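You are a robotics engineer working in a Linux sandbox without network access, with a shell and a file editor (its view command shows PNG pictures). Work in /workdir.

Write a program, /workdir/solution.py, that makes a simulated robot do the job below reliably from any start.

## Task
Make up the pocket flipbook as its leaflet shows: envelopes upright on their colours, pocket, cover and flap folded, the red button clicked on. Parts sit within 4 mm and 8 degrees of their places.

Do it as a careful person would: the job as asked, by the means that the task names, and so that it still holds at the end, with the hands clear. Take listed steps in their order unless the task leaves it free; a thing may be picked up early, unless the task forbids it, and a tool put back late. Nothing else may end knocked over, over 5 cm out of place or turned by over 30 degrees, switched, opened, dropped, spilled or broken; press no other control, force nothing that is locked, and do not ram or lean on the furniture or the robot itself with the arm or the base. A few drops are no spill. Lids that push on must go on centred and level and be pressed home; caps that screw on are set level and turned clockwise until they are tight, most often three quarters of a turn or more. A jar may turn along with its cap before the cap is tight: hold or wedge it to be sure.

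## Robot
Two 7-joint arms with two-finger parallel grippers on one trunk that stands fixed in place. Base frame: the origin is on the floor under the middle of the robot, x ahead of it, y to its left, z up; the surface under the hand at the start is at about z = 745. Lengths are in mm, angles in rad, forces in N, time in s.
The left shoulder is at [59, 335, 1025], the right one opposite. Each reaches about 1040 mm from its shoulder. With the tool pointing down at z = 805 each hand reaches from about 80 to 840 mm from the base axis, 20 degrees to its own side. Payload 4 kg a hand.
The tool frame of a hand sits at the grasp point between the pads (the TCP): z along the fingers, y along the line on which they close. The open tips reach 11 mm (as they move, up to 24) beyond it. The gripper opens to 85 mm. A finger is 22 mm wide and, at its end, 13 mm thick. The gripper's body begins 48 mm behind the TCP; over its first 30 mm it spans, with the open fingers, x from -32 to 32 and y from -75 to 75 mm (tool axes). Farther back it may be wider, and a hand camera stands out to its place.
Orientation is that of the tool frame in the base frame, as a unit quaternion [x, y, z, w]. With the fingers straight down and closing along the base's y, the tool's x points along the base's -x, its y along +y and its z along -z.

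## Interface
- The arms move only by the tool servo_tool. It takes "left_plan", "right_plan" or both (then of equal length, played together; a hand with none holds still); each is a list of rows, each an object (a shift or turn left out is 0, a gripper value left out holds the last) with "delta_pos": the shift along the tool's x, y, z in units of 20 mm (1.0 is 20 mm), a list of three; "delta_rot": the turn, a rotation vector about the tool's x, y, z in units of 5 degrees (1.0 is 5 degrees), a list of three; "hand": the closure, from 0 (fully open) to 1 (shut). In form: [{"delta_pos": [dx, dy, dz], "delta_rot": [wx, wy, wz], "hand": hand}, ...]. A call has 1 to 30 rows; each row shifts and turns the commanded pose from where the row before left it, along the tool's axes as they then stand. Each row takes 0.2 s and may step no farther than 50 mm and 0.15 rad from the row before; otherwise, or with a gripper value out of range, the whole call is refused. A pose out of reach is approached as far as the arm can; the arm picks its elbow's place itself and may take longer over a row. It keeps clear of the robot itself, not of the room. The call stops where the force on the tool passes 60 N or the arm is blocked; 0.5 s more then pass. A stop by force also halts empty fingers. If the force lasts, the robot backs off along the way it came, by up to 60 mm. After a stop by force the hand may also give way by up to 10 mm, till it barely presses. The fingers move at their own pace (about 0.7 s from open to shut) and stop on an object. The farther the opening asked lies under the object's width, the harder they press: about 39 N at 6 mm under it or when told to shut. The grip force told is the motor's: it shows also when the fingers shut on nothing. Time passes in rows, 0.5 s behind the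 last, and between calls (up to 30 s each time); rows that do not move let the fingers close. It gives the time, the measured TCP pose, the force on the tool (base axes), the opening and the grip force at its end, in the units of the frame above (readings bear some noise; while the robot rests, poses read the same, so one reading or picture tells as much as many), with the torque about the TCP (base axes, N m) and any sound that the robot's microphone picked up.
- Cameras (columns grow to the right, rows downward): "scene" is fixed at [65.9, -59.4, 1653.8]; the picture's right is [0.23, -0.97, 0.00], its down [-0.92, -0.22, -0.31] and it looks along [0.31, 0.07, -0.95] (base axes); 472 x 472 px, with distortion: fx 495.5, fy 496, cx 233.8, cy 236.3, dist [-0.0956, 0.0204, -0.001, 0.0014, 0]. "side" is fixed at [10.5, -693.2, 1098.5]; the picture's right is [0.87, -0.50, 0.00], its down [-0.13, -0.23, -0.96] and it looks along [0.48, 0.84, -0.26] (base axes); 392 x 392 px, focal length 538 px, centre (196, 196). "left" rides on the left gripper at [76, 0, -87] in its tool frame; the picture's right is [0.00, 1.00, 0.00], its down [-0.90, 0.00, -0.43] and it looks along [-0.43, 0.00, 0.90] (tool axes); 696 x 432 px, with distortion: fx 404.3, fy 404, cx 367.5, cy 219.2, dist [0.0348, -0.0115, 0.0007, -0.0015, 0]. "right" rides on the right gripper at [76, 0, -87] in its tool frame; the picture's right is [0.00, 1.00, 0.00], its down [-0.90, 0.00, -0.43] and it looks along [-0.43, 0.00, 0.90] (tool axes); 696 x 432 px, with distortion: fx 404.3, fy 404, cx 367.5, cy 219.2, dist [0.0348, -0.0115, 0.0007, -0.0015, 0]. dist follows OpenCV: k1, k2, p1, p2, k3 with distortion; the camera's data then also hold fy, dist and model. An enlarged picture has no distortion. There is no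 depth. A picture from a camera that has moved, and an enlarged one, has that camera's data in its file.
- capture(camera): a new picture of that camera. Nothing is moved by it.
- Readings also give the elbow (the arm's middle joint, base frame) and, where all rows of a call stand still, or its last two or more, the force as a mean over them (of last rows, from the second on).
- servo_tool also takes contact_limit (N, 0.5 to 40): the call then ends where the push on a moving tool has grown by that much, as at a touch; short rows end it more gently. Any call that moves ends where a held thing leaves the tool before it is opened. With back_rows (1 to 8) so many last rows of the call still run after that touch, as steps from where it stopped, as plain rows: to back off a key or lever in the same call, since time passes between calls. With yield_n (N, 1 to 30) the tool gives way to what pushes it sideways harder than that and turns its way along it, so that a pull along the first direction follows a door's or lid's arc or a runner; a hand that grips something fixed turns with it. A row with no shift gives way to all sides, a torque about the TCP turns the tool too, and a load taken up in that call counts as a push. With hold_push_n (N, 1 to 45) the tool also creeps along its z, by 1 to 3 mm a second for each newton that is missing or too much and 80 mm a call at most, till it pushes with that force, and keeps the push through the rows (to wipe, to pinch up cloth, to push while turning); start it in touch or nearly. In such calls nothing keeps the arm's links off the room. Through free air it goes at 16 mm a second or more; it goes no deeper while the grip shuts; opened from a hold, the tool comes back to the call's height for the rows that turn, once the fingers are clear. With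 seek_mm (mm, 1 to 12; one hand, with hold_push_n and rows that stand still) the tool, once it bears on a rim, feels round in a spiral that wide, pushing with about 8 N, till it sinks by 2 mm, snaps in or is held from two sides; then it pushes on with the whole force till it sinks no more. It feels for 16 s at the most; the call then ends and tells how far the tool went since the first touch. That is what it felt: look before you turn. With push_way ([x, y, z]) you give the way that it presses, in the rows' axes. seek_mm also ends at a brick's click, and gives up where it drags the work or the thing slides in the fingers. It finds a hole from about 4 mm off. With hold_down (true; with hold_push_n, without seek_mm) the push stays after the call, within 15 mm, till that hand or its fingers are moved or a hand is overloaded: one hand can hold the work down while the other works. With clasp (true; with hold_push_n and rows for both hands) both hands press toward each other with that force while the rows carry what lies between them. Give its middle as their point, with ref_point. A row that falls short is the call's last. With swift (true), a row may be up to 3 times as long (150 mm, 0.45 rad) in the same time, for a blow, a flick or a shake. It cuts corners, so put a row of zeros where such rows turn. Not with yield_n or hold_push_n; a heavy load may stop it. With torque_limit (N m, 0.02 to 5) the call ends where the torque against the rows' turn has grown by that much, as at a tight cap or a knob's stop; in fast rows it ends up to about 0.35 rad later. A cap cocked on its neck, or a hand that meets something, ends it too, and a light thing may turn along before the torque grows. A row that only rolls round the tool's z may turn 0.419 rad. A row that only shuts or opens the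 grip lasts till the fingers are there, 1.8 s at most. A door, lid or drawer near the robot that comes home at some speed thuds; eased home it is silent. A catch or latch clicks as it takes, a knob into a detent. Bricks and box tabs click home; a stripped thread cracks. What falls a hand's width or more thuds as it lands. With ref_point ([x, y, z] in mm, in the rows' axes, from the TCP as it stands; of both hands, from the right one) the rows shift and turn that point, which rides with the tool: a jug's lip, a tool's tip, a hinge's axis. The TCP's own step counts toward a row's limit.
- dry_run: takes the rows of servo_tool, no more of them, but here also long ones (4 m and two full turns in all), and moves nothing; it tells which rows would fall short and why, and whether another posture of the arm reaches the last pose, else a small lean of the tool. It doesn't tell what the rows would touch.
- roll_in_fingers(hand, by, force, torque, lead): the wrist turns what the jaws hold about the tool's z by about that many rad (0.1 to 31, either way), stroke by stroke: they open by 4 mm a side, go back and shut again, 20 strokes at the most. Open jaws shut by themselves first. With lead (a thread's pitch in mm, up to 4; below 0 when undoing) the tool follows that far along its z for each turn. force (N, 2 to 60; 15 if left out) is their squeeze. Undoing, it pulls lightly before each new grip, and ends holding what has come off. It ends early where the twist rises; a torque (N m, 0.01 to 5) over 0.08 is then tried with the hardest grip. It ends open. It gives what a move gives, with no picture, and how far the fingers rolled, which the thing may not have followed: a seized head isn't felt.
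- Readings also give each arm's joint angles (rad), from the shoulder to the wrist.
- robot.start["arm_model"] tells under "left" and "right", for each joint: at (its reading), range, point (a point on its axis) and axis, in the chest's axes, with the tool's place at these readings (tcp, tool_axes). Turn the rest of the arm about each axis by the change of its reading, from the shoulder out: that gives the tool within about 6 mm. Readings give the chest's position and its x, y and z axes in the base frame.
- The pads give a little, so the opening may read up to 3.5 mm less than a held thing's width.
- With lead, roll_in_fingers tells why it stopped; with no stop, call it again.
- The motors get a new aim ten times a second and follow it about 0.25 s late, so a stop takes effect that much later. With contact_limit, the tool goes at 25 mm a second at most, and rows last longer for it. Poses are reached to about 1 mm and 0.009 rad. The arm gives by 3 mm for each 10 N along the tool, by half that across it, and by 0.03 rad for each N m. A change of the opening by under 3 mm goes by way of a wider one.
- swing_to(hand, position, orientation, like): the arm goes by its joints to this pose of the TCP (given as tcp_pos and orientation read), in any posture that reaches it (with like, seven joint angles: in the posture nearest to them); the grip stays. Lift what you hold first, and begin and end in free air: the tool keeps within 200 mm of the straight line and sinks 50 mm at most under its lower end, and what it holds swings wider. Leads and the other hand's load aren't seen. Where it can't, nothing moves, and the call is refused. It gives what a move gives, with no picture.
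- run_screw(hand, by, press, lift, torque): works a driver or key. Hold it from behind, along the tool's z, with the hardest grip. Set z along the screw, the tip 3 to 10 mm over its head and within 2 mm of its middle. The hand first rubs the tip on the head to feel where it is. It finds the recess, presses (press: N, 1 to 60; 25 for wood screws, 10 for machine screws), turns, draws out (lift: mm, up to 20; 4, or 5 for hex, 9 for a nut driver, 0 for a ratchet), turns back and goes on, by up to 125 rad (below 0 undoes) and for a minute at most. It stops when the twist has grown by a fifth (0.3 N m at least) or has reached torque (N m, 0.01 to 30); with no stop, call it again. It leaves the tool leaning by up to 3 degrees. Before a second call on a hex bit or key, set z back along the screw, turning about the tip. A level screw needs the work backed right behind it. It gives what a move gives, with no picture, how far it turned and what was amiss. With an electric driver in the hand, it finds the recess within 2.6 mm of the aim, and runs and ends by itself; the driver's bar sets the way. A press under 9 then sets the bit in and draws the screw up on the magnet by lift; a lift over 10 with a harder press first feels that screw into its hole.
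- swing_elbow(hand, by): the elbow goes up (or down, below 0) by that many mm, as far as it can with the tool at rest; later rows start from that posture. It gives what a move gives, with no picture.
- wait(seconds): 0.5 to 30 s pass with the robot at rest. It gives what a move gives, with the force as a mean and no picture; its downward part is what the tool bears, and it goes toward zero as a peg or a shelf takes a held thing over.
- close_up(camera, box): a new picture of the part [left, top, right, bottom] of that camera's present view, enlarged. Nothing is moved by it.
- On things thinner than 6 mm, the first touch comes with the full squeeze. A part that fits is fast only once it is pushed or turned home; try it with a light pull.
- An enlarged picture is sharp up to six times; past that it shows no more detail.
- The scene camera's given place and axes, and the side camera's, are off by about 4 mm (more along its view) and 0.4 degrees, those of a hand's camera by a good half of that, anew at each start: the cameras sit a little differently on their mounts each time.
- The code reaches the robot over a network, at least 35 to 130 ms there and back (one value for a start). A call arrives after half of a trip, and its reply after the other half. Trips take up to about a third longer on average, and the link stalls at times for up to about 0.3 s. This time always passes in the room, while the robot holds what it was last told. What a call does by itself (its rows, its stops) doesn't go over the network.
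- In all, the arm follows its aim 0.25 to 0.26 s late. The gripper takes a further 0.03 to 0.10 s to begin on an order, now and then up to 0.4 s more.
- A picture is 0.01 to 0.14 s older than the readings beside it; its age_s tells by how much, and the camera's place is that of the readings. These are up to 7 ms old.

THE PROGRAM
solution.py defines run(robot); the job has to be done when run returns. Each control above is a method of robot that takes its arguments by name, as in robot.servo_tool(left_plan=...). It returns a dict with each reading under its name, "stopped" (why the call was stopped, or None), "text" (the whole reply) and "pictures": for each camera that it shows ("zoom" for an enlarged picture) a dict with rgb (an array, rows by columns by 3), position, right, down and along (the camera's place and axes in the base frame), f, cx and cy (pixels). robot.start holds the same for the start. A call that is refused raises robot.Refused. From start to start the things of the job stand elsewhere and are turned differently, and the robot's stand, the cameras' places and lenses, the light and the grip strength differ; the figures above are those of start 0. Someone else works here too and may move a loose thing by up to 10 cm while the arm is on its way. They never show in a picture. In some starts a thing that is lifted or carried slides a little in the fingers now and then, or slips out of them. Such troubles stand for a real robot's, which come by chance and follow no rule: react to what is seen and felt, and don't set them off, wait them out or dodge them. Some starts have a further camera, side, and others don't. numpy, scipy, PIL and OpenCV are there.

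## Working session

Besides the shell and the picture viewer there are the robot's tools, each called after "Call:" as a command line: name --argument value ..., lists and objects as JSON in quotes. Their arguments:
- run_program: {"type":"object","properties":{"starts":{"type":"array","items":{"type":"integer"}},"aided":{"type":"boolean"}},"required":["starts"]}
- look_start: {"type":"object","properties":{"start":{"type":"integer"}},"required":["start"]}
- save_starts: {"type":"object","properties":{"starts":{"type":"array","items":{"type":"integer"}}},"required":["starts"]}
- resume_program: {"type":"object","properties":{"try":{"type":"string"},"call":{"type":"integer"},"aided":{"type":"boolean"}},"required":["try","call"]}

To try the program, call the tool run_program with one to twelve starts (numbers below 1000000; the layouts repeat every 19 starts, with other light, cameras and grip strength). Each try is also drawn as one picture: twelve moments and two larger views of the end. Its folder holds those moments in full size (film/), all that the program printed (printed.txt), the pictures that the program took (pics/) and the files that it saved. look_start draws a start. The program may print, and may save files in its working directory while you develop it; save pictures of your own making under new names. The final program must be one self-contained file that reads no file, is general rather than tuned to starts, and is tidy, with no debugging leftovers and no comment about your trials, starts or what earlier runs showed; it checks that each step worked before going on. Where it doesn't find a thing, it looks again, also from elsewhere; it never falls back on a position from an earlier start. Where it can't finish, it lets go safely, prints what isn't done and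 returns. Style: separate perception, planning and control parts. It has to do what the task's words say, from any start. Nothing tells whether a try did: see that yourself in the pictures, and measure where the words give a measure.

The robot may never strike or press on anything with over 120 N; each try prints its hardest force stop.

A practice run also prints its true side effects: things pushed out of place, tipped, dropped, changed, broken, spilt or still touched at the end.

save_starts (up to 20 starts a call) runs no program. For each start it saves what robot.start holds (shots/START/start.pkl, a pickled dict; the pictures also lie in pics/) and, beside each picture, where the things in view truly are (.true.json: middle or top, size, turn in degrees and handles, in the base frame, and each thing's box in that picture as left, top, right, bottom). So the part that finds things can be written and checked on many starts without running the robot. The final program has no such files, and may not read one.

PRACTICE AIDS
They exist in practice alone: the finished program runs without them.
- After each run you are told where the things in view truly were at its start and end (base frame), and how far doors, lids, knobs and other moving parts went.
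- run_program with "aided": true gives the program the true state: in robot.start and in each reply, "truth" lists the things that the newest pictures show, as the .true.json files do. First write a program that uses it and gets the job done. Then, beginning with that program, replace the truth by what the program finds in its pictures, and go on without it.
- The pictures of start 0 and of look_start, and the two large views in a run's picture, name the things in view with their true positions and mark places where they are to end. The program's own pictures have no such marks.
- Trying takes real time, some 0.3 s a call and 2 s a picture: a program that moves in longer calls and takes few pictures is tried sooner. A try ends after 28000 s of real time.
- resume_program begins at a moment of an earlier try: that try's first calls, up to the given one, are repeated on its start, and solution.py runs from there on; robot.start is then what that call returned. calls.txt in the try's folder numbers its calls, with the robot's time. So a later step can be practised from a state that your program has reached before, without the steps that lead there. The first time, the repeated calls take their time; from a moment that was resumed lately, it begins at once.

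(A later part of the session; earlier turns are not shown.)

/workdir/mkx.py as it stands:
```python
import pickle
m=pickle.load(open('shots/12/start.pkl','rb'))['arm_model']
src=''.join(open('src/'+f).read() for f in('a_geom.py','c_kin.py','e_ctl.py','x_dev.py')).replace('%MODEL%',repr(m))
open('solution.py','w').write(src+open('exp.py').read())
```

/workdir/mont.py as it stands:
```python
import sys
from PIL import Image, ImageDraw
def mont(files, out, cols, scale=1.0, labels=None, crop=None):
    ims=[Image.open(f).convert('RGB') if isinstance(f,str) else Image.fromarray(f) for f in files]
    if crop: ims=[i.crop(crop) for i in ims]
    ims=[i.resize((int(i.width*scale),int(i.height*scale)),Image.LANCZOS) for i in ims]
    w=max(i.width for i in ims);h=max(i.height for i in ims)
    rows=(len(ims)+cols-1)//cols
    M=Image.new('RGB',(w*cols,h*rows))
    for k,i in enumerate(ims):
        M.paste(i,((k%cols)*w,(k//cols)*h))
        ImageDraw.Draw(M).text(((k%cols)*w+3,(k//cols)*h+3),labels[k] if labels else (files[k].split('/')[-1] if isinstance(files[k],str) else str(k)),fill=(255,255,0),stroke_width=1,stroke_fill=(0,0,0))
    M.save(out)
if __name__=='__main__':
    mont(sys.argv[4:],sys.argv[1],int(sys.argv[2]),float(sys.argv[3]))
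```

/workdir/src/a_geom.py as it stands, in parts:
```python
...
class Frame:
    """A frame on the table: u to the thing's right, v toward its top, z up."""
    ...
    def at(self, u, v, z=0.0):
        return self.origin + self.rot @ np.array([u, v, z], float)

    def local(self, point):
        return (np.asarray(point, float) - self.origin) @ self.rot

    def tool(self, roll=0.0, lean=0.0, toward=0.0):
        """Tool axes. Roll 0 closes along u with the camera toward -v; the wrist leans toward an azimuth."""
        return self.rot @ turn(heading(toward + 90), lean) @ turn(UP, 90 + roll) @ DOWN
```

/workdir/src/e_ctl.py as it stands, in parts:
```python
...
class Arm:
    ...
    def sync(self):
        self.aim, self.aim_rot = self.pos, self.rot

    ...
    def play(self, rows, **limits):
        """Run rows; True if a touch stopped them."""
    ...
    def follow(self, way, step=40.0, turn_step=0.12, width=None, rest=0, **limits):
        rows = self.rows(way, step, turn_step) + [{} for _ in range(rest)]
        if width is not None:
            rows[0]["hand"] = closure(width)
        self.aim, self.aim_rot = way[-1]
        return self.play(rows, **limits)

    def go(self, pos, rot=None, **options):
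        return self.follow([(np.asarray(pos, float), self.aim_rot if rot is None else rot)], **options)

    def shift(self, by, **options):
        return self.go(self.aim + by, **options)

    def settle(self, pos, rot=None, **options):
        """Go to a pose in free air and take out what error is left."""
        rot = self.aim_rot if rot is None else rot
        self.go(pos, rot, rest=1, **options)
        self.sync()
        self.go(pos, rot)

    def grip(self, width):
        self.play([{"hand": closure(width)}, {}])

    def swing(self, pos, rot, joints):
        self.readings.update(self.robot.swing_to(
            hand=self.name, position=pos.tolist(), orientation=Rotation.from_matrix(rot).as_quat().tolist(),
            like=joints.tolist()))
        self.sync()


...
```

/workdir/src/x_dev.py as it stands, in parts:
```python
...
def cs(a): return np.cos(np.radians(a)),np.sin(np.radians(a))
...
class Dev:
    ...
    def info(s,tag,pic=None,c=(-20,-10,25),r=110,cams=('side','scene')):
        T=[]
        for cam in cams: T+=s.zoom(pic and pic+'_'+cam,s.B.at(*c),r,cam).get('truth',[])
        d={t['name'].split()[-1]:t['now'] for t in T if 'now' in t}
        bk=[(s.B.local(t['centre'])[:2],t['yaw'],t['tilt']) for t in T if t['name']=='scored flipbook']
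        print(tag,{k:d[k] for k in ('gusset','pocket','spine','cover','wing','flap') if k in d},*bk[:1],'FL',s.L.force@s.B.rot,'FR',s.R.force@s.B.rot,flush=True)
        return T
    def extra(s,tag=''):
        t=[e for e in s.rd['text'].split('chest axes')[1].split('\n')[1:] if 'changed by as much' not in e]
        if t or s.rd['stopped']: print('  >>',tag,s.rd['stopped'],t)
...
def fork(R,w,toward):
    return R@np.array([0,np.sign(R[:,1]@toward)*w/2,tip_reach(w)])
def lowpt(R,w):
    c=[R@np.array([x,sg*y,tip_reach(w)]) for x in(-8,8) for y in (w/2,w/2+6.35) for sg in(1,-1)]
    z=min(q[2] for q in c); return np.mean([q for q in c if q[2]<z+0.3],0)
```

```bash
cd /workdir && for i in 009 010 011; do echo == $i; cat runs/${i}_start0/printed.txt | cut -c1-200 | tail -22; done; sed -n '/^def run/,$p' runs/011_start0/solution.py
```

```text
== 009
hold [-15.7, 38.5, 5.6]
 t 109.0 left [353.2, 34.9, 774.5] F [0.1, 0.5, 5.3] w 0.0 29.0
 t 120.6 right [244.6, -60.9, 833.8] F [0.7, -0.1, 0.2] w 40.0 0.1
[28.6, -103.6, 3.8]
start {'gusset': 0.9, 'pocket': 20.0, 'spine': 0.4, 'cover': 3.8, 'wing': 0.5, 'flap': 22.0} [([0.2, 0.5, 10.0], -69.0, 0)] F [-0.2, 0.0, 4.2] [0.9, -0.6, 1.0]
under {'gusset': 0.8, 'pocket': 20.4, 'spine': 0.4, 'cover': 3.8, 'wing': 0.5, 'flap': 22.0} [([0.2, 0.5, 10.0], -69.0, 0)] F [-1.1, -0.1, 4.7] [-0.7, 0.1, 2.8]
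15 {'gusset': 3.4, 'pocket': 25.4, 'spine': 0.4, 'cover': 3.8, 'wing': 0.5, 'flap': 22.0} [([0.2, 0.5, 10.0], -69.0, 0)] F [0.9, 0.7, 4.1] [0.3, 0.4, -0.3]
25 {'gusset': 6.2, 'pocket': 29.7, 'spine': 0.4, 'cover': 3.8, 'wing': 0.5, 'flap': 22.0} [([0.2, 0.5, 10.0], -69.0, 0)] F [0.2, 0.5, 3.7] [0.1, 0.0, 0.7]
35 {'gusset': 9.3, 'pocket': 34.6, 'spine': 0.4, 'cover': 3.8, 'wing': 0.5, 'flap': 22.0} [([0.2, 0.5, 10.0], -69.0, 0)] F [-0.8, 0.5, 4.6] [-0.1, 0.3, 0.2]
50 {'gusset': 12.2, 'pocket': 42.3, 'spine': 0.4, 'cover': 3.9, 'wing': 0.5, 'flap': 22.0} [([0.2, 0.5, 10.0], -69.0, 0)] F [-0.1, 0.8, 5.2] [-0.1, -0.5, -0.4]
65 {'gusset': 14.0, 'pocket': 51.9, 'spine': 0.4, 'cover': 3.9, 'wing': 0.5, 'flap': 22.0} [([0.2, 0.5, 10.0], -69.0, 0)] F [-0.2, 0.4, 3.8] [-0.2, 0.3, -0.7]
80 {'gusset': 12.6, 'pocket': 69.2, 'spine': 0.4, 'cover': 3.9, 'wing': 0.5, 'flap': 22.0} [([0.2, 0.5, 10.0], -69.0, 0)] F [-0.1, 0.0, 3.5] [-0.3, 0.0, -0.7]
100 {'gusset': 11.5, 'pocket': 90.1, 'spine': 0.4, 'cover': 3.9, 'wing': 0.5, 'flap': 22.0} [([0.2, 0.5, 10.0], -69.0, 0)] F [-0.9, 0.8, 4.8] [-0.7, 0.2, 0.2]
120 {'gusset': 10.0, 'pocket': 111.7, 'spine': 0.4, 'cover': 3.9, 'wing': 0.5, 'flap': 22.0} [([0.2, 0.5, 10.0], -69.0, 0)] F [0.5, 0.7, 4.2] [0.2, -0.3, -0.1]
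140 {'gusset': 8.2, 'pocket': 131.1, 'spine': 0.4, 'cover': 3.9, 'wing': 0.5, 'flap': 22.0} [([0.2, 0.5, 10.0], -69.0, 0)] F [-0.8, 0.8, 3.6] [-0.7, -0.5, 0.3]
free {'gusset': 1.4, 'pocket': 67.9, 'spine': 0.4, 'cover': 3.9, 'wing': 0.5, 'flap': 22.0} [([0.2, 0.5, 10.0], -69.0, 0)] F [1.1, 0.6, 3.4] [0.3, 0.3, -0.6]
later {'gusset': 1.4, 'pocket': 67.9, 'spine': 0.4, 'cover': 3.9, 'wing': 0.5, 'flap': 22.0} [([0.2, 0.5, 10.0], -69.0, 0)] F [1.1, 0.6, 3.4] [0.3, 0.3, -0.6]
== 010
(-40, 14) {'gusset': 7.3, 'pocket': 148.1, 'spine': 0.4, 'cover': 3.9, 'wing': 0.5, 'flap': 22.0} [([0.3, 0.2, 10.0], -68.0, 0)] F [0.1, 0.2, 4.8] [-0.5, 0.3, 1.0]
(-39, 11) {'gusset': 7.8, 'pocket': 156.6, 'spine': 0.5, 'cover': 3.9, 'wing': 0.5, 'flap': 22.0} [([0.3, 0.2, 10.0], -68.0, 0)] F [-0.5, 1.1, 3.8] [-0.9, 0.3, 1.4]
(-38, 9) {'gusset': 9.0, 'pocket': 155.9, 'spine': 0.5, 'cover': 3.9, 'wing': 0.5, 'flap': 22.0} [([0.3, 0.2, 10.0], -68.0, 0)] F [0.1, -0.1, 4.8] [-1.5, -0.4, 6.0]
(-38, 7.5) {'gusset': 19.1, 'pocket': 150.7, 'spine': 0.5, 'cover': 3.9, 'wing': 0.5, 'flap': 22.0} [([0.3, 0.2, 10.0], -68.0, 0)] F [-0.2, 0.0, 4.5] [-1.5, -1.3, 5.8]
(-36, 7.5) {'gusset': 19.6, 'pocket': 150.4, 'spine': 0.5, 'cover': 3.9, 'wing': 0.5, 'flap': 22.0} [([0.3, 0.2, 10.0], -68.0, 0)] F [-0.4, 0.6, 5.0] [-2.6, -0.6, 7.1]
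(-34, 7.5) {'gusset': 23.8, 'pocket': 147.6, 'spine': 0.5, 'cover': 3.9, 'wing': 0.5, 'flap': 22.0} [([0.3, 0.2, 10.0], -68.0, 0)] F [-0.2, 1.3, 3.7] [-4.1, -1.7, 6.0]
(-32, 7.5) {'gusset': 29.2, 'pocket': 144.0, 'spine': 0.5, 'cover': 3.9, 'wing': 0.5, 'flap': 22.0} [([0.7, 1.1, 10.0], -68.0, 0)] F [1.0, 0.7, 4.1] [-4.6, -1.1, 6.8]
(-30, 7.5) {'gusset': 44.7, 'pocket': 133.1, 'spine': 0.5, 'cover': 3.9, 'wing': 0.5, 'flap': 22.0} [([0.7, 1.1, 10.0], -68.0, 0)] F [0.9, 0.4, 3.7] [-2.7, -1.6, 4.8]
free {'gusset': 20.1, 'pocket': 90.1, 'spine': 0.5, 'cover': 3.9, 'wing': 0.5, 'flap': 22.0} [([0.7, 1.1, 10.0], -68.0, 0)] F [0.8, 1.2, 4.6] [0.2, 0.1, 0.6]
== 011
begin {'gusset': 13.7, 'pocket': 51.7, 'spine': 0.5, 'cover': 3.9, 'wing': 0.5, 'flap': 22.0} [([0.3, 0.2, 10.0], -69.0, 0)] F [-0.8, 2.0, 12.0] [-0.4, 0.2, 0.2]
along {'gusset': 12.7, 'pocket': 69.4, 'spine': 0.5, 'cover': 3.9, 'wing': 0.5, 'flap': 22.0} [([0.3, 0.2, 10.0], -69.0, 0)] F [-2.1, 2.7, 12.1] [-0.8, 0.3, -0.3]
 t 155.7 right [268.2, -51.3, 789.4] F [3.2, 1.4, -0.4] w 1.5 31.6
pinched {'gusset': 8.1, 'pocket': 71.5, 'spine': 0.5, 'cover': 3.9, 'wing': 0.5, 'flap': 22.0} [([0.3, 0.2, 10.0], -69.0, 0)] F [-1.3, 2.3, 11.5] [3.2, 1.4, -0.4]
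(30, 85) {'gusset': 15.3, 'pocket': 69.6, 'spine': 0.5, 'cover': 3.9, 'wing': 0.5, 'flap': 22.0} [([1.2, -0.2, 10.0], -69.0, 0)] F [-1.5, 2.0, 10.9] [0.6, 0.4, -1.0]
(50, 90) {'gusset': 31.5, 'pocket': 58.6, 'spine': 0.5, 'cover': 3.9, 'wing': 0.5, 'flap': 22.0} [([1.2, -0.2, 10.0], -68.0, 0)] F [-1.6, 2.8, 11.4] [-1.2, 0.1, -2.6]
(70, 100) {'gusset': 47.8, 'pocket': 52.6, 'spine': 0.5, 'cover': 3.9, 'wing': 0.5, 'flap': 22.0} [([1.2, -0.2, 10.0], -68.0, 0)] F [0.1, 2.2, 12.1] [-1.7, -1.1, -2.4]
(90, 110) {'gusset': 52.3, 'pocket': 53.3, 'spine': 0.3, 'cover': 3.9, 'wing': 0.5, 'flap': 22.0} [([1.0, 2.1, 11.0], -68.0, 1)] F [5.2, 4.3, 10.4] [-10.1, -5.4, 3.8]
(110, 120) {'gusset': 56.1, 'pocket': 62.7, 'spine': 0.4, 'cover': 3.9, 'wing': 0.5, 'flap': 22.0} [([2.7, 3.6, 10.0], -67.0, 0)] F [3.8, 13.6, 5.8] [-3.6, -12.6, 1.0]
open {'gusset': 36.3, 'pocket': 52.0, 'spine': 0.5, 'cover': 3.9, 'wing': 0.5, 'flap': 22.0} [([2.7, 3.6, 10.0], -68.0, 0)] F [3.7, 14.0, 6.9] [-1.7, -13.8, 1.9]
free {'gusset': 27.1, 'pocket': 38.8, 'spine': -0.5, 'cover': 4.1, 'wing': 0.5, 'flap': 22.0} [([2.3, 8.0, 10.0], -65.0, 0)] F [14.9, 22.6, 34.1] [-14.4, -22.3, -35.2]
def run(robot):
    b=Bot2(robot)
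    B=Book([325.7,0.2],-68.8)
    h='right'; w=40
    V=(20,-60,20),50
    b.by('left',[0,0,-3.5],step=1,still=1)
    info(b,B,'begin','p0',*V)
    S=4.7; r0=20
    def pose(t1,tot,w=0,r=r0):
        "working corner on the panel, tool along the panel"
        c1,s1=cs(t1); c,s=cs(tot)
        R=B.tool(90,90-tot,-90)
        return B.P(28,-60-S*c1-r*c,0.5+S*s1+r*s)-fork(R,w,-B.v),R
    b.go(h,*pose(13,68,40,24),step=3)
    b.go(h,*pose(12,80,40),step=3,still=2)
    info(b,B,'along','p1',*V)
    # close while keeping the working finger in place
    for w in (34,28,22,16,10,5):
        b.go(h,*pose(12,80,w),step=5,hand=hv(w))
    b.go(h,*pose(12,80,0),step=5,hand=1,still=3); b.say(h)
    info(b,B,'pinched','p2',*V)
    for k,(t1,tot) in enumerate([(30,85),(50,90),(70,100),(90,110),(110,120)]):
        b.go(h,*pose(t1,tot),step=2,still=2)
        info(b,B,(t1,tot),f'p{k+3}',*V)
    b.grip(h,hv(40),2)
    info(b,B,'open','p8',*V)
    b.by(h,-50*b.cmd[h][1][:,2],step=10,still=3)
    info(b,B,'free','pa',*V)
```

```bash
cd /workdir && cat >> src/x_dev.py <<'EOF'
def push(a,f,by=(0,0,0),n=4,stay=False,**kw):
    rows=[{'delta_pos':(a.aim_rot.T@np.array(by,float)/n/20).tolist()} for _ in range(n)]
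    if stay: kw['hold_down']=True
    a.play(rows,hold_push_n=f,push_way=(a.aim_rot.T@-Z).tolist(),**kw); a.sync()
EOF
cat > exp.py <<'EOF'
def run(robot):
    B=Frame(481.7,-28,-108.8); d=Dev(robot,B); L,R=d.L,d.R
    push(L,15,stay=True); d.extra(); d.info('held')
    w=46; Q=B.tool(90,25,-90); off=fork(Q,w,-B.v)
    R.follow([(B.at(29,v,z)-off,Q) for v,z in((-43,15),(-39,11))],step=4)
    R.go(B.at(29,-39,4)-off,step=2,contact_limit=3); print('touch',B.local(R.pos+off)); d.info('touch')
    for k in range(4):
        push(R,12,(0 if k==0 else 2)*B.v); d.extra(); print(B.local(R.pos+off)); d.info(f'drag{k}',f'drag{k}')
    R.shift(6*Z,step=2)
    R.follow([(B.at(29,v,z)-off,Q) for v,z in((-40,20),(-70,45),(-70,80))],step=8)
    d.info('free','free')
EOF
python3 mkx.py
```

```text
(no output)
```

Call:
resume_program --try "runs/014_start12" --call 99 --aided true

```text
start 12: the program ran to its end; ended at 163 s after 25 calls; force stops 0; side effects: folio cream is still touched; folio blue is still touched; picture: runs/016_start12/film.png
truly, at the start (base frame, mm): scored flipbook middle [481.0, -29.0, 755.0], turned -109.0 degrees; hook-backed envelope middle [483.0, 156.0, 759.0], turned -87.0 degrees; hook-backed envelope middle [431.0, -257.0, 759.0], turned -75.0 degrees; hook-backed envelope middle [514.0, -235.0, 759.0], turned -75.0 degrees; hook-backed envelope middle [397.0, 151.0, 759.0], turned -87.0 degrees; closure button middle [338.0, 53.0, 751.0], turned -123.0 degrees; snowy roof middle [472.0, 248.0, 775.0], turned -90.0 degrees; window wall middle [569.0, 280.0, 780.0], turned -90.0 degrees; tall fir half middle [631.0, 260.0, 797.0], turned -90.0 degrees; envelope rest middle [440.0, 153.0, 751.0], turned 3.0 degrees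; gable wall middle [631.0, 344.0, 806.0], turned -90.0 degrees; scored flipbook cover middle [511.0, 60.0, 751.0], turned to 6.9 degrees (shut 90.0, open 0.0); short fir half middle [569.0, 364.0, 785.0], turned -90.0 degrees; battery tea light middle [370.0, 255.0, 763.0], turned -90.0 degrees; scored flipbook spine middle [496.0, 16.0, 746.0], turned to -0.0 degrees (shut 90.0, open 0.0); scored flipbook gusset middle [422.0, -9.0, 746.0], turned to -0.0 degrees (shut 90.0, open 0.0)
truly, at the end (base frame, mm): scored flipbook middle [482.0, -30.0, 755.0], turned -108.0 degrees; hook-backed envelope middle [541.0, 48.0, 751.0], turned -109.0 degrees; hook-backed envelope middle [482.0, 67.0, 751.0], turned -109.0 degrees; hook-backed envelope middle [515.0, -39.0, 748.0], turned -109.0 degrees; hook-backed envelope middle [455.0, -19.0, 748.0], turned -109.0 degrees; closure button middle [338.0, 53.0, 751.0], turned -123.0 degrees; scored flipbook spine middle [497.0, 15.0, 746.0], turned to 0.6 degrees (shut 90.0, open 0.0); scored flipbook cover middle [512.0, 58.0, 749.0], turned to 3.8 degrees (shut 90.0, open 0.0); scored flipbook pocket middle [424.0, -23.0, 762.0], turned to 84.4 degrees (shut 90.0, open 0.0); scored flipbook wing middle [467.0, -76.0, 746.0], turned to 0.5 degrees (shut 90.0, open 0.0); scored flipbook gusset middle [423.0, -11.0, 747.0], turned to 33.1 degrees (shut 90.0, open 0.0); scored flipbook closure flap middle [460.0, -97.0, 753.0], turned to 22.0 degrees (shut 90.0, open 0.0); envelope rest middle [440.0, 153.0, 751.0], turned 3.0 degrees; pocket flipbook leaflet middle [722.0, -27.0, 878.0], turned -99.0 degrees; envelope rest middle [472.0, -246.0, 751.0], turned 15.0 degrees; snowy roof middle [472.0, 248.0, 775.0], turned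 -90.0 degrees
truly, parts that move: scored flipbook cover turns from 90 (shut) to 0 (open) degrees: 6.9 at the start, 3.8 to 6.9 on the way, 3.8 at the end; scored flipbook spine turns from 90 (shut) to 0 (open) degrees: -0 at the start, -0 to 0.6 on the way, 0.6 at the end; scored flipbook gusset turns from 90 (shut) to 0 (open) degrees: -0 at the start, -0 to 61.9 on the way, 33.1 at the end; scored flipbook pocket turns from 90 (shut) to 0 (open) degrees: 116.8 at the start, 84.4 to 155.7 on the way, 84.4 at the end; scored flipbook wing turns from 90 (shut) to 0 (open) degrees: 0.5 at the start, 0.5 to 0.5 on the way, 0.5 at the end; scored flipbook closure flap turns from 90 (shut) to 0 (open) degrees: 22 at the start, 22 to 22 on the way, 22 at the end
held {'gusset': 8.1, 'pocket': 116.5, 'spine': 0.5, 'cover': 3.8, 'wing': 0.5, 'flap': 22.0} (array([1.8, 0.9]), -108.0, 0) FL [-1.1 -2.8 14.8] FR [ 0.  -0.6  0. ]
touch [ 28.7 -38.7  10.6]
touch {'gusset': 7.0, 'pocket': 155.7, 'spine': 0.5, 'cover': 3.8, 'wing': 0.5, 'flap': 22.0} (array([1.8, 0.9]), -108.0, 0) FL [-1.2 -2.9 14.6] FR [ 0.2 -0.2  1. ]
[ 28.6 -41.    5.8]
drag0 {'gusset': 31.4, 'pocket': 141.5, 'spine': 0.5, 'cover': 3.8, 'wing': 0.5, 'flap': 22.0} (array([1.8, 0.9]), -108.0, 0) FL [-0.6 -0.4 15.5] FR [ 3.3 -4.2  8.4]
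[ 26.5 -39.1   2.9]
drag1 {'gusset': 55.0, 'pocket': 124.3, 'spine': 0.5, 'cover': 3.8, 'wing': 0.5, 'flap': 22.0} (array([1.8, 0.9]), -108.0, 0) FL [-1.6 -2.  14.5] FR [ 1.  -3.3  7.4]
[ 26.5 -36.   -3.8]
drag2 {'gusset': 60.3, 'pocket': 119.5, 'spine': 0.5, 'cover': 3.8, 'wing': 0.5, 'flap': 22.0} (array([1.8, 0.9]), -108.0, 0) FL [-0.9 -2.  14.4] FR [-0.5 -2.8  4.5]
[ 26.9 -32.  -11.7]
drag3 {'gusset': 61.9, 'pocket': 118.0, 'spine': 0.6, 'cover': 3.8, 'wing': 0.5, 'flap': 22.0} (array([1.8, 0.9]), -108.0, 0) FL [-0.7 -1.7 14.7] FR [-1.  -0.4  4.5]
free {'gusset': 33.1, 'pocket': 84.4, 'spine': 0.6, 'cover': 3.8, 'wing': 0.5, 'flap': 22.0} (array([1.8, 0.9]), -108.0, 0) FL [-1.3 -1.3 14.8] FR [-0.4  0.5 -0.1]
```

```bash
cd /workdir/runs/016_start12 && python3 ../../mont.py ../../view/a.png 3 1.1 drag0_side.png drag1_side.png drag2_side.png drag3_side.png free_side.png drag3_scene.png; tail -26 calls.txt | cut -c1-150 | tr '\n' ';'
```

```text
99 145.9 s servo_tool;100 147.2 s servo_tool;101 147.3 s capture;102 147.4 s close_up;103 147.5 s capture;104 147.6 s close_up;105 149.2 s servo_tool;106 150.3 s servo_tool;107 150.4 s close_up;108 150.4 s close_up;109 151.8 s servo_tool;110 151.9 s close_up;111 152.1 s close_up;112 153.7 s servo_tool;113 153.8 s close_up;114 153.9 s close_up;115 155.6 s servo_tool;116 155.6 s close_up;117 155.8 s close_up;118 158.0 s servo_tool;119 158.1 s close_up;120 158.3 s close_up;121 159.7 s servo_tool;122 163.1 s servo_tool;123 163.1 s close_up;124 163.3 s close_up;
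```

View /workdir/view/a.png

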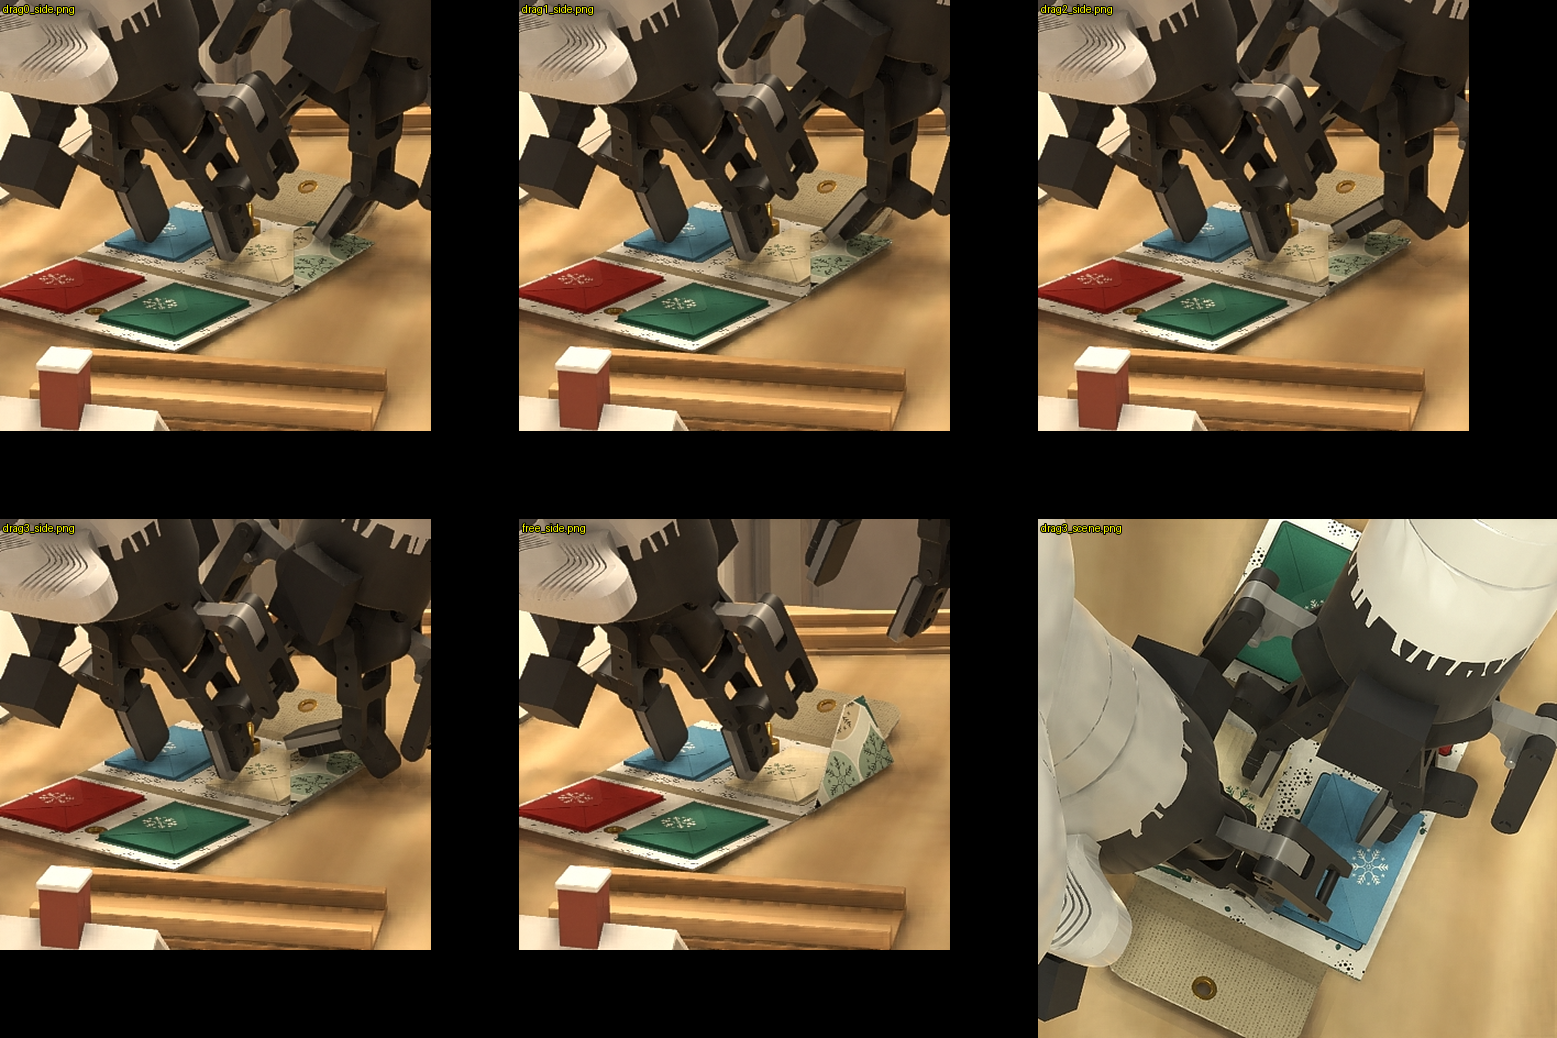

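```bash
cd /workdir
cat > exp.py <<'EOF'
def run(robot):
    B=Frame(482,-29.7,-108.5); d=Dev(robot,B); L,R=d.L,d.R
    Q=B.tool(0,32,0); off=lowpt(Q,0)
    R.shift(30*Z+30*B.u)
    d.swing(R,[(B.at(45,-95,110)-off,Q),(B.at(32,-45,5)-off,Q)],0)
    R.settle(B.at(32,-88,26)-off,Q,step=20)
    R.follow([(B.at(32,v,z)-off,Q) for v,z in((-68,26),(-58,23),(-50,16),(-48,12))],step=5)
    R.go(B.at(32,-48,3)-off,step=2,contact_limit=3); print('touch',B.local(R.pos+off)); d.info('touch')
    for k in range(4):
        push(R,12,(0 if k==0 else 2)*B.v,stay=True); d.extra(); print(B.local(R.pos+off)); d.info(f'drag{k}',f'drag{k}')
    L.shift(60*Z-30*B.u,step=15)
    d.info('Lfree')
    w=50; Q=B.tool(0,25,180); off=fork(Q,w,-B.u)
    d.swing(L,[(B.at(-142,35,110)-off,Q),(B.at(-142,35,4)-off,Q),(B.at(10,35,10)-off,Q)],w)
    L.settle(B.at(-141,35,12)-off,Q,step=20)
    L.go(B.at(-141,35,0)-off,step=2,contact_limit=1.5); print('table',B.local(L.pos+off),L.force)
    L.shift(0.8*Z)
    d.info('table','table',(-120,20,10),50)
    L.shift(12*B.u,step=1,contact_limit=1.5); print('edge',B.local(L.pos+off),L.force)
    d.info('edge','edge',(-120,20,10),50)
    for k in range(3):
        L.shift(3*Z+0.7*B.u,step=1.5,rest=1); print(B.local(L.pos+off)); d.info('lift',f'lift{k}',(-120,20,10),50)
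EOF
python3 mkx.py
```

```text
(no output)
```

Call:
resume_program --try "runs/016_start12" --call 122 --aided true

```text
start 12: the program ran to its end; ended at 218 s after 47 calls; force stops 0; side effects: folio pocket is still touched; folio cover is still touched; picture: runs/017_start12/film.png
truly, at the start (base frame, mm): scored flipbook middle [481.0, -29.0, 755.0], turned -109.0 degrees; hook-backed envelope middle [483.0, 156.0, 759.0], turned -87.0 degrees; hook-backed envelope middle [431.0, -257.0, 759.0], turned -75.0 degrees; hook-backed envelope middle [514.0, -235.0, 759.0], turned -75.0 degrees; hook-backed envelope middle [397.0, 151.0, 759.0], turned -87.0 degrees; closure button middle [338.0, 53.0, 751.0], turned -123.0 degrees; snowy roof middle [472.0, 248.0, 775.0], turned -90.0 degrees; window wall middle [569.0, 280.0, 780.0], turned -90.0 degrees; tall fir half middle [631.0, 260.0, 797.0], turned -90.0 degrees; envelope rest middle [440.0, 153.0, 751.0], turned 3.0 degrees; gable wall middle [631.0, 344.0, 806.0], turned -90.0 degrees; scored flipbook cover middle [511.0, 60.0, 751.0], turned to 6.9 degrees (shut 90.0, open 0.0); short fir half middle [569.0, 364.0, 785.0], turned -90.0 degrees; battery tea light middle [370.0, 255.0, 763.0], turned -90.0 degrees; scored flipbook spine middle [496.0, 16.0, 746.0], turned to -0.0 degrees (shut 90.0, open 0.0); scored flipbook gusset middle [422.0, -9.0, 746.0], turned to -0.0 degrees (shut 90.0, open 0.0)
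truly, at the end (base frame, mm): scored flipbook middle [486.0, -31.0, 755.0], turned -109.0 degrees; hook-backed envelope middle [545.0, 46.0, 755.0], turned -109.0 degrees; hook-backed envelope middle [487.0, 65.0, 755.0], turned -109.0 degrees; hook-backed envelope middle [518.0, -40.0, 748.0], turned -109.0 degrees; hook-backed envelope middle [458.0, -19.0, 748.0], turned -109.0 degrees; closure button middle [338.0, 53.0, 751.0], turned -123.0 degrees; scored flipbook pocket middle [437.0, -27.0, 750.0], turned to 122.5 degrees (shut 90.0, open 0.0); scored flipbook gusset middle [428.0, -11.0, 748.0], turned to 57.3 degrees (shut 90.0, open 0.0); scored flipbook wing middle [470.0, -77.0, 746.0], turned to 0.6 degrees (shut 90.0, open 0.0); scored flipbook cover middle [516.0, 56.0, 753.0], turned to 8.5 degrees (shut 90.0, open 0.0); scored flipbook closure flap middle [463.0, -98.0, 753.0], turned to 22.0 degrees (shut 90.0, open 0.0); scored flipbook spine middle [501.0, 14.0, 746.0], turned to 1.7 degrees (shut 90.0, open 0.0); envelope rest middle [440.0, 153.0, 751.0], turned 3.0 degrees; pocket flipbook leaflet middle [722.0, -27.0, 878.0], turned -99.0 degrees; snowy roof middle [472.0, 248.0, 775.0], turned -90.0 degrees; envelope rest middle [472.0, -246.0, 751.0], turned 15.0 degrees
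truly, parts that move: scored flipbook cover turns from 90 (shut) to 0 (open) degrees: 6.9 at the start, 3.8 to 8.6 on the way, 8.5 at the end; scored flipbook spine turns from 90 (shut) to 0 (open) degrees: -0 at the start, -0 to 1.7 on the way, 1.7 at the end; scored flipbook gusset turns from 90 (shut) to 0 (open) degrees: -0 at the start, -0 to 62 on the way, 57.3 at the end; scored flipbook pocket turns from 90 (shut) to 0 (open) degrees: 116.8 at the start, 84.4 to 155.7 on the way, 122.5 at the end; scored flipbook wing turns from 90 (shut) to 0 (open) degrees: 0.5 at the start, 0.5 to 0.6 on the way, 0.6 at the end; scored flipbook closure flap turns from 90 (shut) to 0 (open) degrees: 22 at the start, 22 to 22 on the way, 22 at the end
swing right 70 0.67 [-0.48, 1.07, -1.64, 2.31, 1.51, 0.83, 0.85]
touch [ 32.7 -46.    6.8]
touch {'gusset': 47.9, 'pocket': 128.5, 'spine': 0.6, 'cover': 3.8, 'wing': 0.5, 'flap': 22.0} (array([0.3, 0.1]), -108.0, 0) FL [-0.8 -1.8 14.6] FR [-0.1  1.3  1. ]
[ 33.  -45.8   4.6]
drag0 {'gusset': 53.3, 'pocket': 126.0, 'spine': 0.6, 'cover': 3.8, 'wing': 0.5, 'flap': 22.0} (array([0.3, 0.1]), -108.0, 0) FL [-1.4 -1.2 14.8] FR [-0.   0.7 11.9]
[ 33.  -45.5   4.7]
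drag1 {'gusset': 55.8, 'pocket': 123.7, 'spine': 0.6, 'cover': 3.8, 'wing': 0.5, 'flap': 22.0} (array([0.3, 0.1]), -108.0, 0) FL [-0.3 -1.9 14.6] FR [ 1.7 -2.4 11.2]
[ 32.9 -45.3   4.6]
drag2 {'gusset': 57.0, 'pocket': 122.8, 'spine': 0.6, 'cover': 3.8, 'wing': 0.5, 'flap': 22.0} (array([0.3, 0.1]), -108.0, 0) FL [-1.7 -1.2 13.8] FR [ 4.5 -3.4 11.7]
[ 32.9 -44.9   4.8]
drag3 {'gusset': 59.4, 'pocket': 120.4, 'spine': 0.6, 'cover': 3.8, 'wing': 0.5, 'flap': 22.0} (array([0.3, 0.1]), -108.0, 0) FL [-0.8 -1.5 14.2] FR [ 2.6 -5.2 11.7]
Lfree {'gusset': 58.9, 'pocket': 121.0, 'spine': 0.1, 'cover': 4.0, 'wing': 0.6, 'flap': 22.0} (array([0.3, 3.3]), -109.0, 0) FL [-0.2  0.2 -0.2] FR [ 0.6 -0.8 10.8]
swing left 80 0.58 [-0.37, 1.27, -1.56, 1.39, 0.93, 1.34, 2.47]
table [-139.9   37.7    3.8] [0.1 0.8 0.3]
table {'gusset': 57.5, 'pocket': 122.3, 'spine': 0.1, 'cover': 4.0, 'wing': 0.6, 'flap': 22.0} (array([-0. ,  4.2]), -109.0, 0) FL [-0.1 -1.3 -0.5] FR [ 0.2 -1.7 11.7]
edge [-133.6   38.2    4.6] [1.7 0.4 0.9]
edge {'gusset': 57.4, 'pocket': 122.4, 'spine': 0.1, 'cover': 4.1, 'wing': 0.6, 'flap': 22.0} (array([-0. ,  4.2]), -109.0, 0) FL [-0.9  1.5  0.9] FR [ 0.7 -1.7 11.1]
[-133.1   37.9    8.6]
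lift {'gusset': 57.4, 'pocket': 122.4, 'spine': 0.3, 'cover': 6.5, 'wing': 0.6, 'flap': 22.0} (array([-0. ,  4.2]), -109.0, 0) FL [-1.3 -0.5  0. ] FR [-0.6 -0.5 11.5]
[-132.8   36.8   10.2]
lift {'gusset': 57.3, 'pocket': 122.4, 'spine': 0.4, 'cover': 7.3, 'wing': 0.6, 'flap': 22.0} (array([-0. ,  4.2]), -109.0, 0) FL [-1.4 -1.1 -0.3] FR [ 0.3 -1.4 10.4]
[-132.2   37.1   14. ]
lift {'gusset': 57.3, 'pocket': 122.5, 'spine': 1.7, 'cover': 8.6, 'wing': 0.6, 'flap': 22.0} (array([-0. ,  4.2]), -109.0, 0) FL [ 0.1  0.8 -0.6] FR [ 0.6  0.1 11.2]
```

```bash
cd /workdir && cat > exp.py <<'EOF'
def run(robot):
    B=Frame(486,-31,-108.7); d=Dev(robot,B); L,R=d.L,d.R
    w=50; Q=B.tool(0,25,180); off=fork(Q,w,-B.u)
    def corner(t):
        c,s=cs(t); lap=np.interp(t,[10,20,55],[1.5,3,12])
        if t<65: return B.at(-51.7-83*c+lap*cs(65)[0],33,0.5+83*s-lap*cs(65)[1])
        return B.at(-51.7-(83-lap)*c,33,0.5+(83-lap)*s)
    for lo,hi in((12,30),(30,50),(50,70),(70,90),(90,110),(110,130),(130,140)):
        L.follow([(corner(t)-off,Q) for t in np.arange(lo+2,hi+1,4)],step=8,rest=2,contact_limit=8); d.extra()
        d.info(f'arc{hi}',f'arc{hi}',(-30,0,40))
EOF
python3 mkx.py; tail -3 runs/017_start12/calls.txt
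```

```text
167 217.3 s servo_tool
168 217.4 s close_up
169 217.6 s close_up
```

Call:
resume_program --try "runs/017_start12" --call 169 --aided true

```text
start 12: the program ran to its end; ended at 234 s after 23 calls; force stops 0; side effects: folio pocket is still touched; folio cover is still touched; picture: runs/018_start12/film.png
truly, at the start (base frame, mm): scored flipbook middle [481.0, -29.0, 755.0], turned -109.0 degrees; hook-backed envelope middle [483.0, 156.0, 759.0], turned -87.0 degrees; hook-backed envelope middle [431.0, -257.0, 759.0], turned -75.0 degrees; hook-backed envelope middle [514.0, -235.0, 759.0], turned -75.0 degrees; hook-backed envelope middle [397.0, 151.0, 759.0], turned -87.0 degrees; closure button middle [338.0, 53.0, 751.0], turned -123.0 degrees; snowy roof middle [472.0, 248.0, 775.0], turned -90.0 degrees; window wall middle [569.0, 280.0, 780.0], turned -90.0 degrees; tall fir half middle [631.0, 260.0, 797.0], turned -90.0 degrees; envelope rest middle [440.0, 153.0, 751.0], turned 3.0 degrees; gable wall middle [631.0, 344.0, 806.0], turned -90.0 degrees; scored flipbook cover middle [511.0, 60.0, 751.0], turned to 6.9 degrees (shut 90.0, open 0.0); short fir half middle [569.0, 364.0, 785.0], turned -90.0 degrees; battery tea light middle [370.0, 255.0, 763.0], turned -90.0 degrees; scored flipbook spine middle [496.0, 16.0, 746.0], turned to -0.0 degrees (shut 90.0, open 0.0); scored flipbook gusset middle [422.0, -9.0, 746.0], turned to -0.0 degrees (shut 90.0, open 0.0)
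truly, at the end (base frame, mm): scored flipbook middle [487.0, -33.0, 755.0], turned -111.0 degrees; hook-backed envelope middle [522.0, -26.0, 773.0], turned 70.0 degrees; hook-backed envelope middle [465.0, -4.0, 772.0], turned 70.0 degrees; hook-backed envelope middle [519.0, -43.0, 748.0], turned -111.0 degrees; hook-backed envelope middle [460.0, -21.0, 748.0], turned -111.0 degrees; closure button middle [338.0, 53.0, 751.0], turned -123.0 degrees; scored flipbook pocket middle [438.0, -27.0, 750.0], turned to 122.6 degrees (shut 90.0, open 0.0); scored flipbook gusset middle [429.0, -12.0, 748.0], turned to 57.2 degrees (shut 90.0, open 0.0); scored flipbook wing middle [470.0, -79.0, 746.0], turned to 0.6 degrees (shut 90.0, open 0.0); scored flipbook closure flap middle [462.0, -99.0, 753.0], turned to 22.0 degrees (shut 90.0, open 0.0); scored flipbook cover middle [494.0, -14.0, 774.0], turned to 130.2 degrees (shut 90.0, open 0.0); scored flipbook spine middle [503.0, 11.0, 746.0], turned to 8.4 degrees (shut 90.0, open 0.0); envelope rest middle [472.0, -246.0, 751.0], turned 15.0 degrees; pocket flipbook leaflet middle [722.0, -27.0, 878.0], turned -99.0 degrees; envelope rest middle [440.0, 153.0, 751.0], turned 3.0 degrees; snowy roof middle [472.0, 248.0, 775.0], turned -90.0 degrees
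truly, parts that move: scored flipbook cover turns from 90 (shut) to 0 (open) degrees: 6.9 at the start, 3.8 to 130.3 on the way, 130.2 at the end; scored flipbook spine turns from 90 (shut) to 0 (open) degrees: -0 at the start, -0.5 to 12.7 on the way, 8.4 at the end; scored flipbook gusset turns from 90 (shut) to 0 (open) degrees: -0 at the start, -0 to 60.3 on the way, 57.2 at the end; scored flipbook pocket turns from 90 (shut) to 0 (open) degrees: 84.4 at the start, 84.4 to 128.5 on the way, 122.6 at the end; scored flipbook wing turns from 90 (shut) to 0 (open) degrees: 0.5 at the start, 0.5 to 0.6 on the way, 0.6 at the end; scored flipbook closure flap turns from 90 (shut) to 0 (open) degrees: 22 at the start, 22 to 22 on the way, 22 at the end
arc30 {'gusset': 57.5, 'pocket': 122.3, 'spine': 7.0, 'cover': 21.1, 'wing': 0.6, 'flap': 22.0} (array([0.9, 0.3]), -110.0, 0) FL [-2.6 -1.1  1.4] FR [ 2.  -2.  12.6]
arc50 {'gusset': 57.4, 'pocket': 122.3, 'spine': -0.5, 'cover': 45.0, 'wing': 0.6, 'flap': 22.0} (array([1.9, 0.6]), -110.0, 0) FL [-6.   0.6  5.6] FR [ 1.  -1.3 13.6]
arc70 {'gusset': 57.3, 'pocket': 122.4, 'spine': 12.3, 'cover': 54.3, 'wing': 0.6, 'flap': 22.0} (array([1.6, 1.6]), -111.0, 0) FL [-0.2 -0.5 -0.5] FR [ 2.8 -0.6 13.5]
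arc90 {'gusset': 57.3, 'pocket': 122.4, 'spine': 12.7, 'cover': 72.7, 'wing': 0.6, 'flap': 22.0} (array([1.6, 1.6]), -111.0, 0) FL [-0.3  0.4 -0.3] FR [ 1.9 -1.8 12.1]
arc110 {'gusset': 57.3, 'pocket': 122.5, 'spine': 11.0, 'cover': 94.9, 'wing': 0.6, 'flap': 22.0} (array([1.6, 1.6]), -111.0, 0) FL [ 0.1 -0.1 -0.5] FR [ 1.3 -0.5 12.5]
arc130 {'gusset': 57.2, 'pocket': 122.5, 'spine': 9.3, 'cover': 117.6, 'wing': 0.6, 'flap': 22.0} (array([1.6, 1.6]), -111.0, 0) FL [-0.2 -0.3  0.6] FR [ 1.9 -1.9 12.5]
arc140 {'gusset': 57.2, 'pocket': 122.6, 'spine': 8.4, 'cover': 130.2, 'wing': 0.6, 'flap': 22.0} (array([1.6, 1.6]), -111.0, 0) FL [ 0.4 -0.1  0.3] FR [ 1.8 -1.7 13. ]
```

```bash
cd /workdir && tail -24 runs/018_start12/calls.txt | tr '\n' ';'; cat > exp.py <<'EOF'
def run(robot):
    B=Frame(486.6,-32.6,-110.7); d=Dev(robot,B); L,R=d.L,d.R
    S=8.7; V=31
    def on(g,T,r,n=0):
        "point of the cover r from its score, n toward its inner face"
        c1,s1=cs(g); c,s=cs(T)
        return B.at(-43-S*c1-r*c+n*s,V,0.5+S*s1+r*s+n*c)
    def pinch(g,T,w=4):
        Q=B.tool(0,90-T,180); return on(g,T,62,1.6)-Q[:,2]*24,Q
    L.follow([pinch(12,85)],step=4,rest=1); d.info('pre','pre',(-30,0,40))
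    L.grip(0); print(L.width,L.squeeze); d.info('pinched','pinched',(-30,0,40))
    for g,T in((28,95),(45,102),(65,107),(85,112)):
        L.follow([pinch(g,T)],step=3,rest=2); d.info(f'stand {g} {T}',f'st{g}',(-30,0,40))
    L.grip(50); d.info('open','open',(-30,0,40))
    w=50; Q=B.tool(0,15,180); off=fork(Q,w,-B.u)
    L.follow([(on(85,105,66,-0.5)-off,Q)],step=5,rest=1); d.info('back')
    for lo,hi in((105,125),(125,140)):
        L.follow([(on(90,t,66,-0.5)-off,Q) for t in np.arange(lo+5,hi+1,5)],step=8,rest=2); d.extra()
        d.info(f'arc{hi}',f'arc{hi}',(-30,0,40))
EOF
python3 mkx.py
```

```text
169 217.3 s close_up;170 219.3 s servo_tool;171 219.4 s capture;172 219.5 s close_up;173 219.8 s capture;174 219.8 s close_up;175 222.1 s servo_tool;176 222.1 s close_up;177 222.4 s close_up;178 224.7 s servo_tool;179 224.8 s close_up;180 225.1 s close_up;181 227.2 s servo_tool;182 227.3 s close_up;183 227.5 s close_up;184 229.7 s servo_tool;185 229.7 s close_up;186 230.0 s close_up;187 232.1 s servo_tool;188 232.2 s close_up;189 232.4 s close_up;190 234.2 s servo_tool;191 234.2 s close_up;192 234.4 s close_up;
```

Call:
resume_program --try "runs/018_start12" --call 180 --aided true

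```text
start 12: the program ran to its end; ended at 247 s after 32 calls; force stops 0; side effects: folio pocket is still touched; folio cover is still touched; picture: runs/019_start12/film.png
truly, at the start (base frame, mm): scored flipbook middle [481.0, -29.0, 755.0], turned -109.0 degrees; hook-backed envelope middle [483.0, 156.0, 759.0], turned -87.0 degrees; hook-backed envelope middle [431.0, -257.0, 759.0], turned -75.0 degrees; hook-backed envelope middle [514.0, -235.0, 759.0], turned -75.0 degrees; hook-backed envelope middle [397.0, 151.0, 759.0], turned -87.0 degrees; closure button middle [338.0, 53.0, 751.0], turned -123.0 degrees; snowy roof middle [472.0, 248.0, 775.0], turned -90.0 degrees; window wall middle [569.0, 280.0, 780.0], turned -90.0 degrees; tall fir half middle [631.0, 260.0, 797.0], turned -90.0 degrees; envelope rest middle [440.0, 153.0, 751.0], turned 3.0 degrees; gable wall middle [631.0, 344.0, 806.0], turned -90.0 degrees; scored flipbook cover middle [511.0, 60.0, 751.0], turned to 6.9 degrees (shut 90.0, open 0.0); short fir half middle [569.0, 364.0, 785.0], turned -90.0 degrees; battery tea light middle [370.0, 255.0, 763.0], turned -90.0 degrees; scored flipbook spine middle [496.0, 16.0, 746.0], turned to -0.0 degrees (shut 90.0, open 0.0); scored flipbook gusset middle [422.0, -9.0, 746.0], turned to -0.0 degrees (shut 90.0, open 0.0)
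truly, at the end (base frame, mm): scored flipbook middle [487.0, -33.0, 755.0], turned -111.0 degrees; hook-backed envelope middle [521.0, -31.0, 778.0], turned 70.0 degrees; hook-backed envelope middle [464.0, -9.0, 777.0], turned 69.0 degrees; hook-backed envelope middle [519.0, -43.0, 748.0], turned -111.0 degrees; hook-backed envelope middle [460.0, -21.0, 748.0], turned -111.0 degrees; closure button middle [338.0, 53.0, 751.0], turned -123.0 degrees; scored flipbook pocket middle [439.0, -27.0, 750.0], turned to 122.9 degrees (shut 90.0, open 0.0); scored flipbook gusset middle [430.0, -12.0, 748.0], turned to 56.8 degrees (shut 90.0, open 0.0); scored flipbook wing middle [470.0, -79.0, 746.0], turned to 1.3 degrees (shut 90.0, open 0.0); scored flipbook closure flap middle [462.0, -99.0, 753.0], turned to 22.0 degrees (shut 90.0, open 0.0); scored flipbook cover middle [493.0, -19.0, 779.0], turned to 81.8 degrees (shut 90.0, open 0.0); scored flipbook spine middle [503.0, 9.0, 750.0], turned to 59.5 degrees (shut 90.0, open 0.0); envelope rest middle [472.0, -246.0, 751.0], turned 15.0 degrees; envelope rest middle [440.0, 153.0, 751.0], turned 3.0 degrees; pocket flipbook leaflet middle [722.0, -27.0, 878.0], turned -99.0 degrees; snowy roof middle [472.0, 248.0, 775.0], turned -90.0 degrees
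truly, parts that move: scored flipbook cover turns from 90 (shut) to 0 (open) degrees: 6.9 at the start, 6.9 to 81.8 on the way, 81.8 at the end; scored flipbook spine turns from 90 (shut) to 0 (open) degrees: -0 at the start, -0.5 to 63.9 on the way, 59.5 at the end; scored flipbook gusset turns from 90 (shut) to 0 (open) degrees: -0 at the start, -0 to 57.5 on the way, 56.8 at the end; scored flipbook pocket turns from 90 (shut) to 0 (open) degrees: 122.3 at the start, 122.3 to 122.9 on the way, 122.9 at the end; scored flipbook wing turns from 90 (shut) to 0 (open) degrees: 0.6 at the start, 0.6 to 1.3 on the way, 1.3 at the end; scored flipbook closure flap turns from 90 (shut) to 0 (open) degrees: 22 at the start, 22 to 22 on the way, 22 at the end
pre {'gusset': 57.3, 'pocket': 122.5, 'spine': 11.4, 'cover': 57.1, 'wing': 0.6, 'flap': 22.0} (array([0.2, 0.5]), -111.0, 0) FL [-0.1 -1.   0.3] FR [ 2.  -2.  12.3]
4.0 22.1
pinched {'gusset': 57.2, 'pocket': 122.5, 'spine': 11.7, 'cover': 73.4, 'wing': 0.6, 'flap': 22.0} (array([0.2, 0.5]), -111.0, 0) FL [ 0.2 -1.  -1. ] FR [ 1.7 -0.9 13.9]
stand 28 95 {'gusset': 57.2, 'pocket': 122.5, 'spine': 27.0, 'cover': 68.0, 'wing': 0.8, 'flap': 22.0} (array([0.2, 0.5]), -111.0, 0) FL [-0.7 -0.4 -0.2] FR [ 2.  -1.1 13. ]
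stand 45 102 {'gusset': 57.1, 'pocket': 122.6, 'spine': 33.2, 'cover': 68.0, 'wing': 1.3, 'flap': 22.0} (array([1.2, 0.9]), -111.0, 0) FL [ 0.1 -2.  -0.5] FR [ 0.5 -0.8 11.9]
stand 65 107 {'gusset': 57.1, 'pocket': 122.7, 'spine': 54.1, 'cover': 54.0, 'wing': 1.3, 'flap': 22.0} (array([0.2, 0.5]), -111.0, 0) FL [-2.3 -0.   0.1] FR [ 1.5 -1.  12.9]
stand 85 112 {'gusset': 57.0, 'pocket': 122.7, 'spine': 63.9, 'cover': 49.9, 'wing': 1.3, 'flap': 22.0} (array([0.2, 0.5]), -111.0, 0) FL [-0.9  2.7  0.1] FR [ 1.4 -0.3 11.9]
open {'gusset': 57.0, 'pocket': 122.8, 'spine': 43.8, 'cover': 54.6, 'wing': 1.3, 'flap': 22.0} (array([0.2, 0.5]), -111.0, 0) FL [ 0.  -0.4 -0.3] FR [ 1.2 -0.2 11.4]
back {'gusset': 56.9, 'pocket': 122.8, 'spine': 47.3, 'cover': 60.2, 'wing': 1.3, 'flap': 22.0} (array([0.2, 0.5]), -111.0, 0) FL [ 0.1 -0.2 -0.4] FR [ 1.  -0.9 12.7]
arc125 {'gusset': 56.9, 'pocket': 122.9, 'spine': 56.6, 'cover': 70.9, 'wing': 1.3, 'flap': 22.0} (array([0.2, 0.5]), -111.0, 0) FL [ 0.1 -0.6  0.5] FR [ 1.  -0.8 12.7]
arc140 {'gusset': 56.8, 'pocket': 122.9, 'spine': 59.5, 'cover': 81.8, 'wing': 1.3, 'flap': 22.0} (array([0.2, 0.5]), -111.0, 0) FL [-1.3  0.7  0.6] FR [ 1.5 -1.6 12.3]
```

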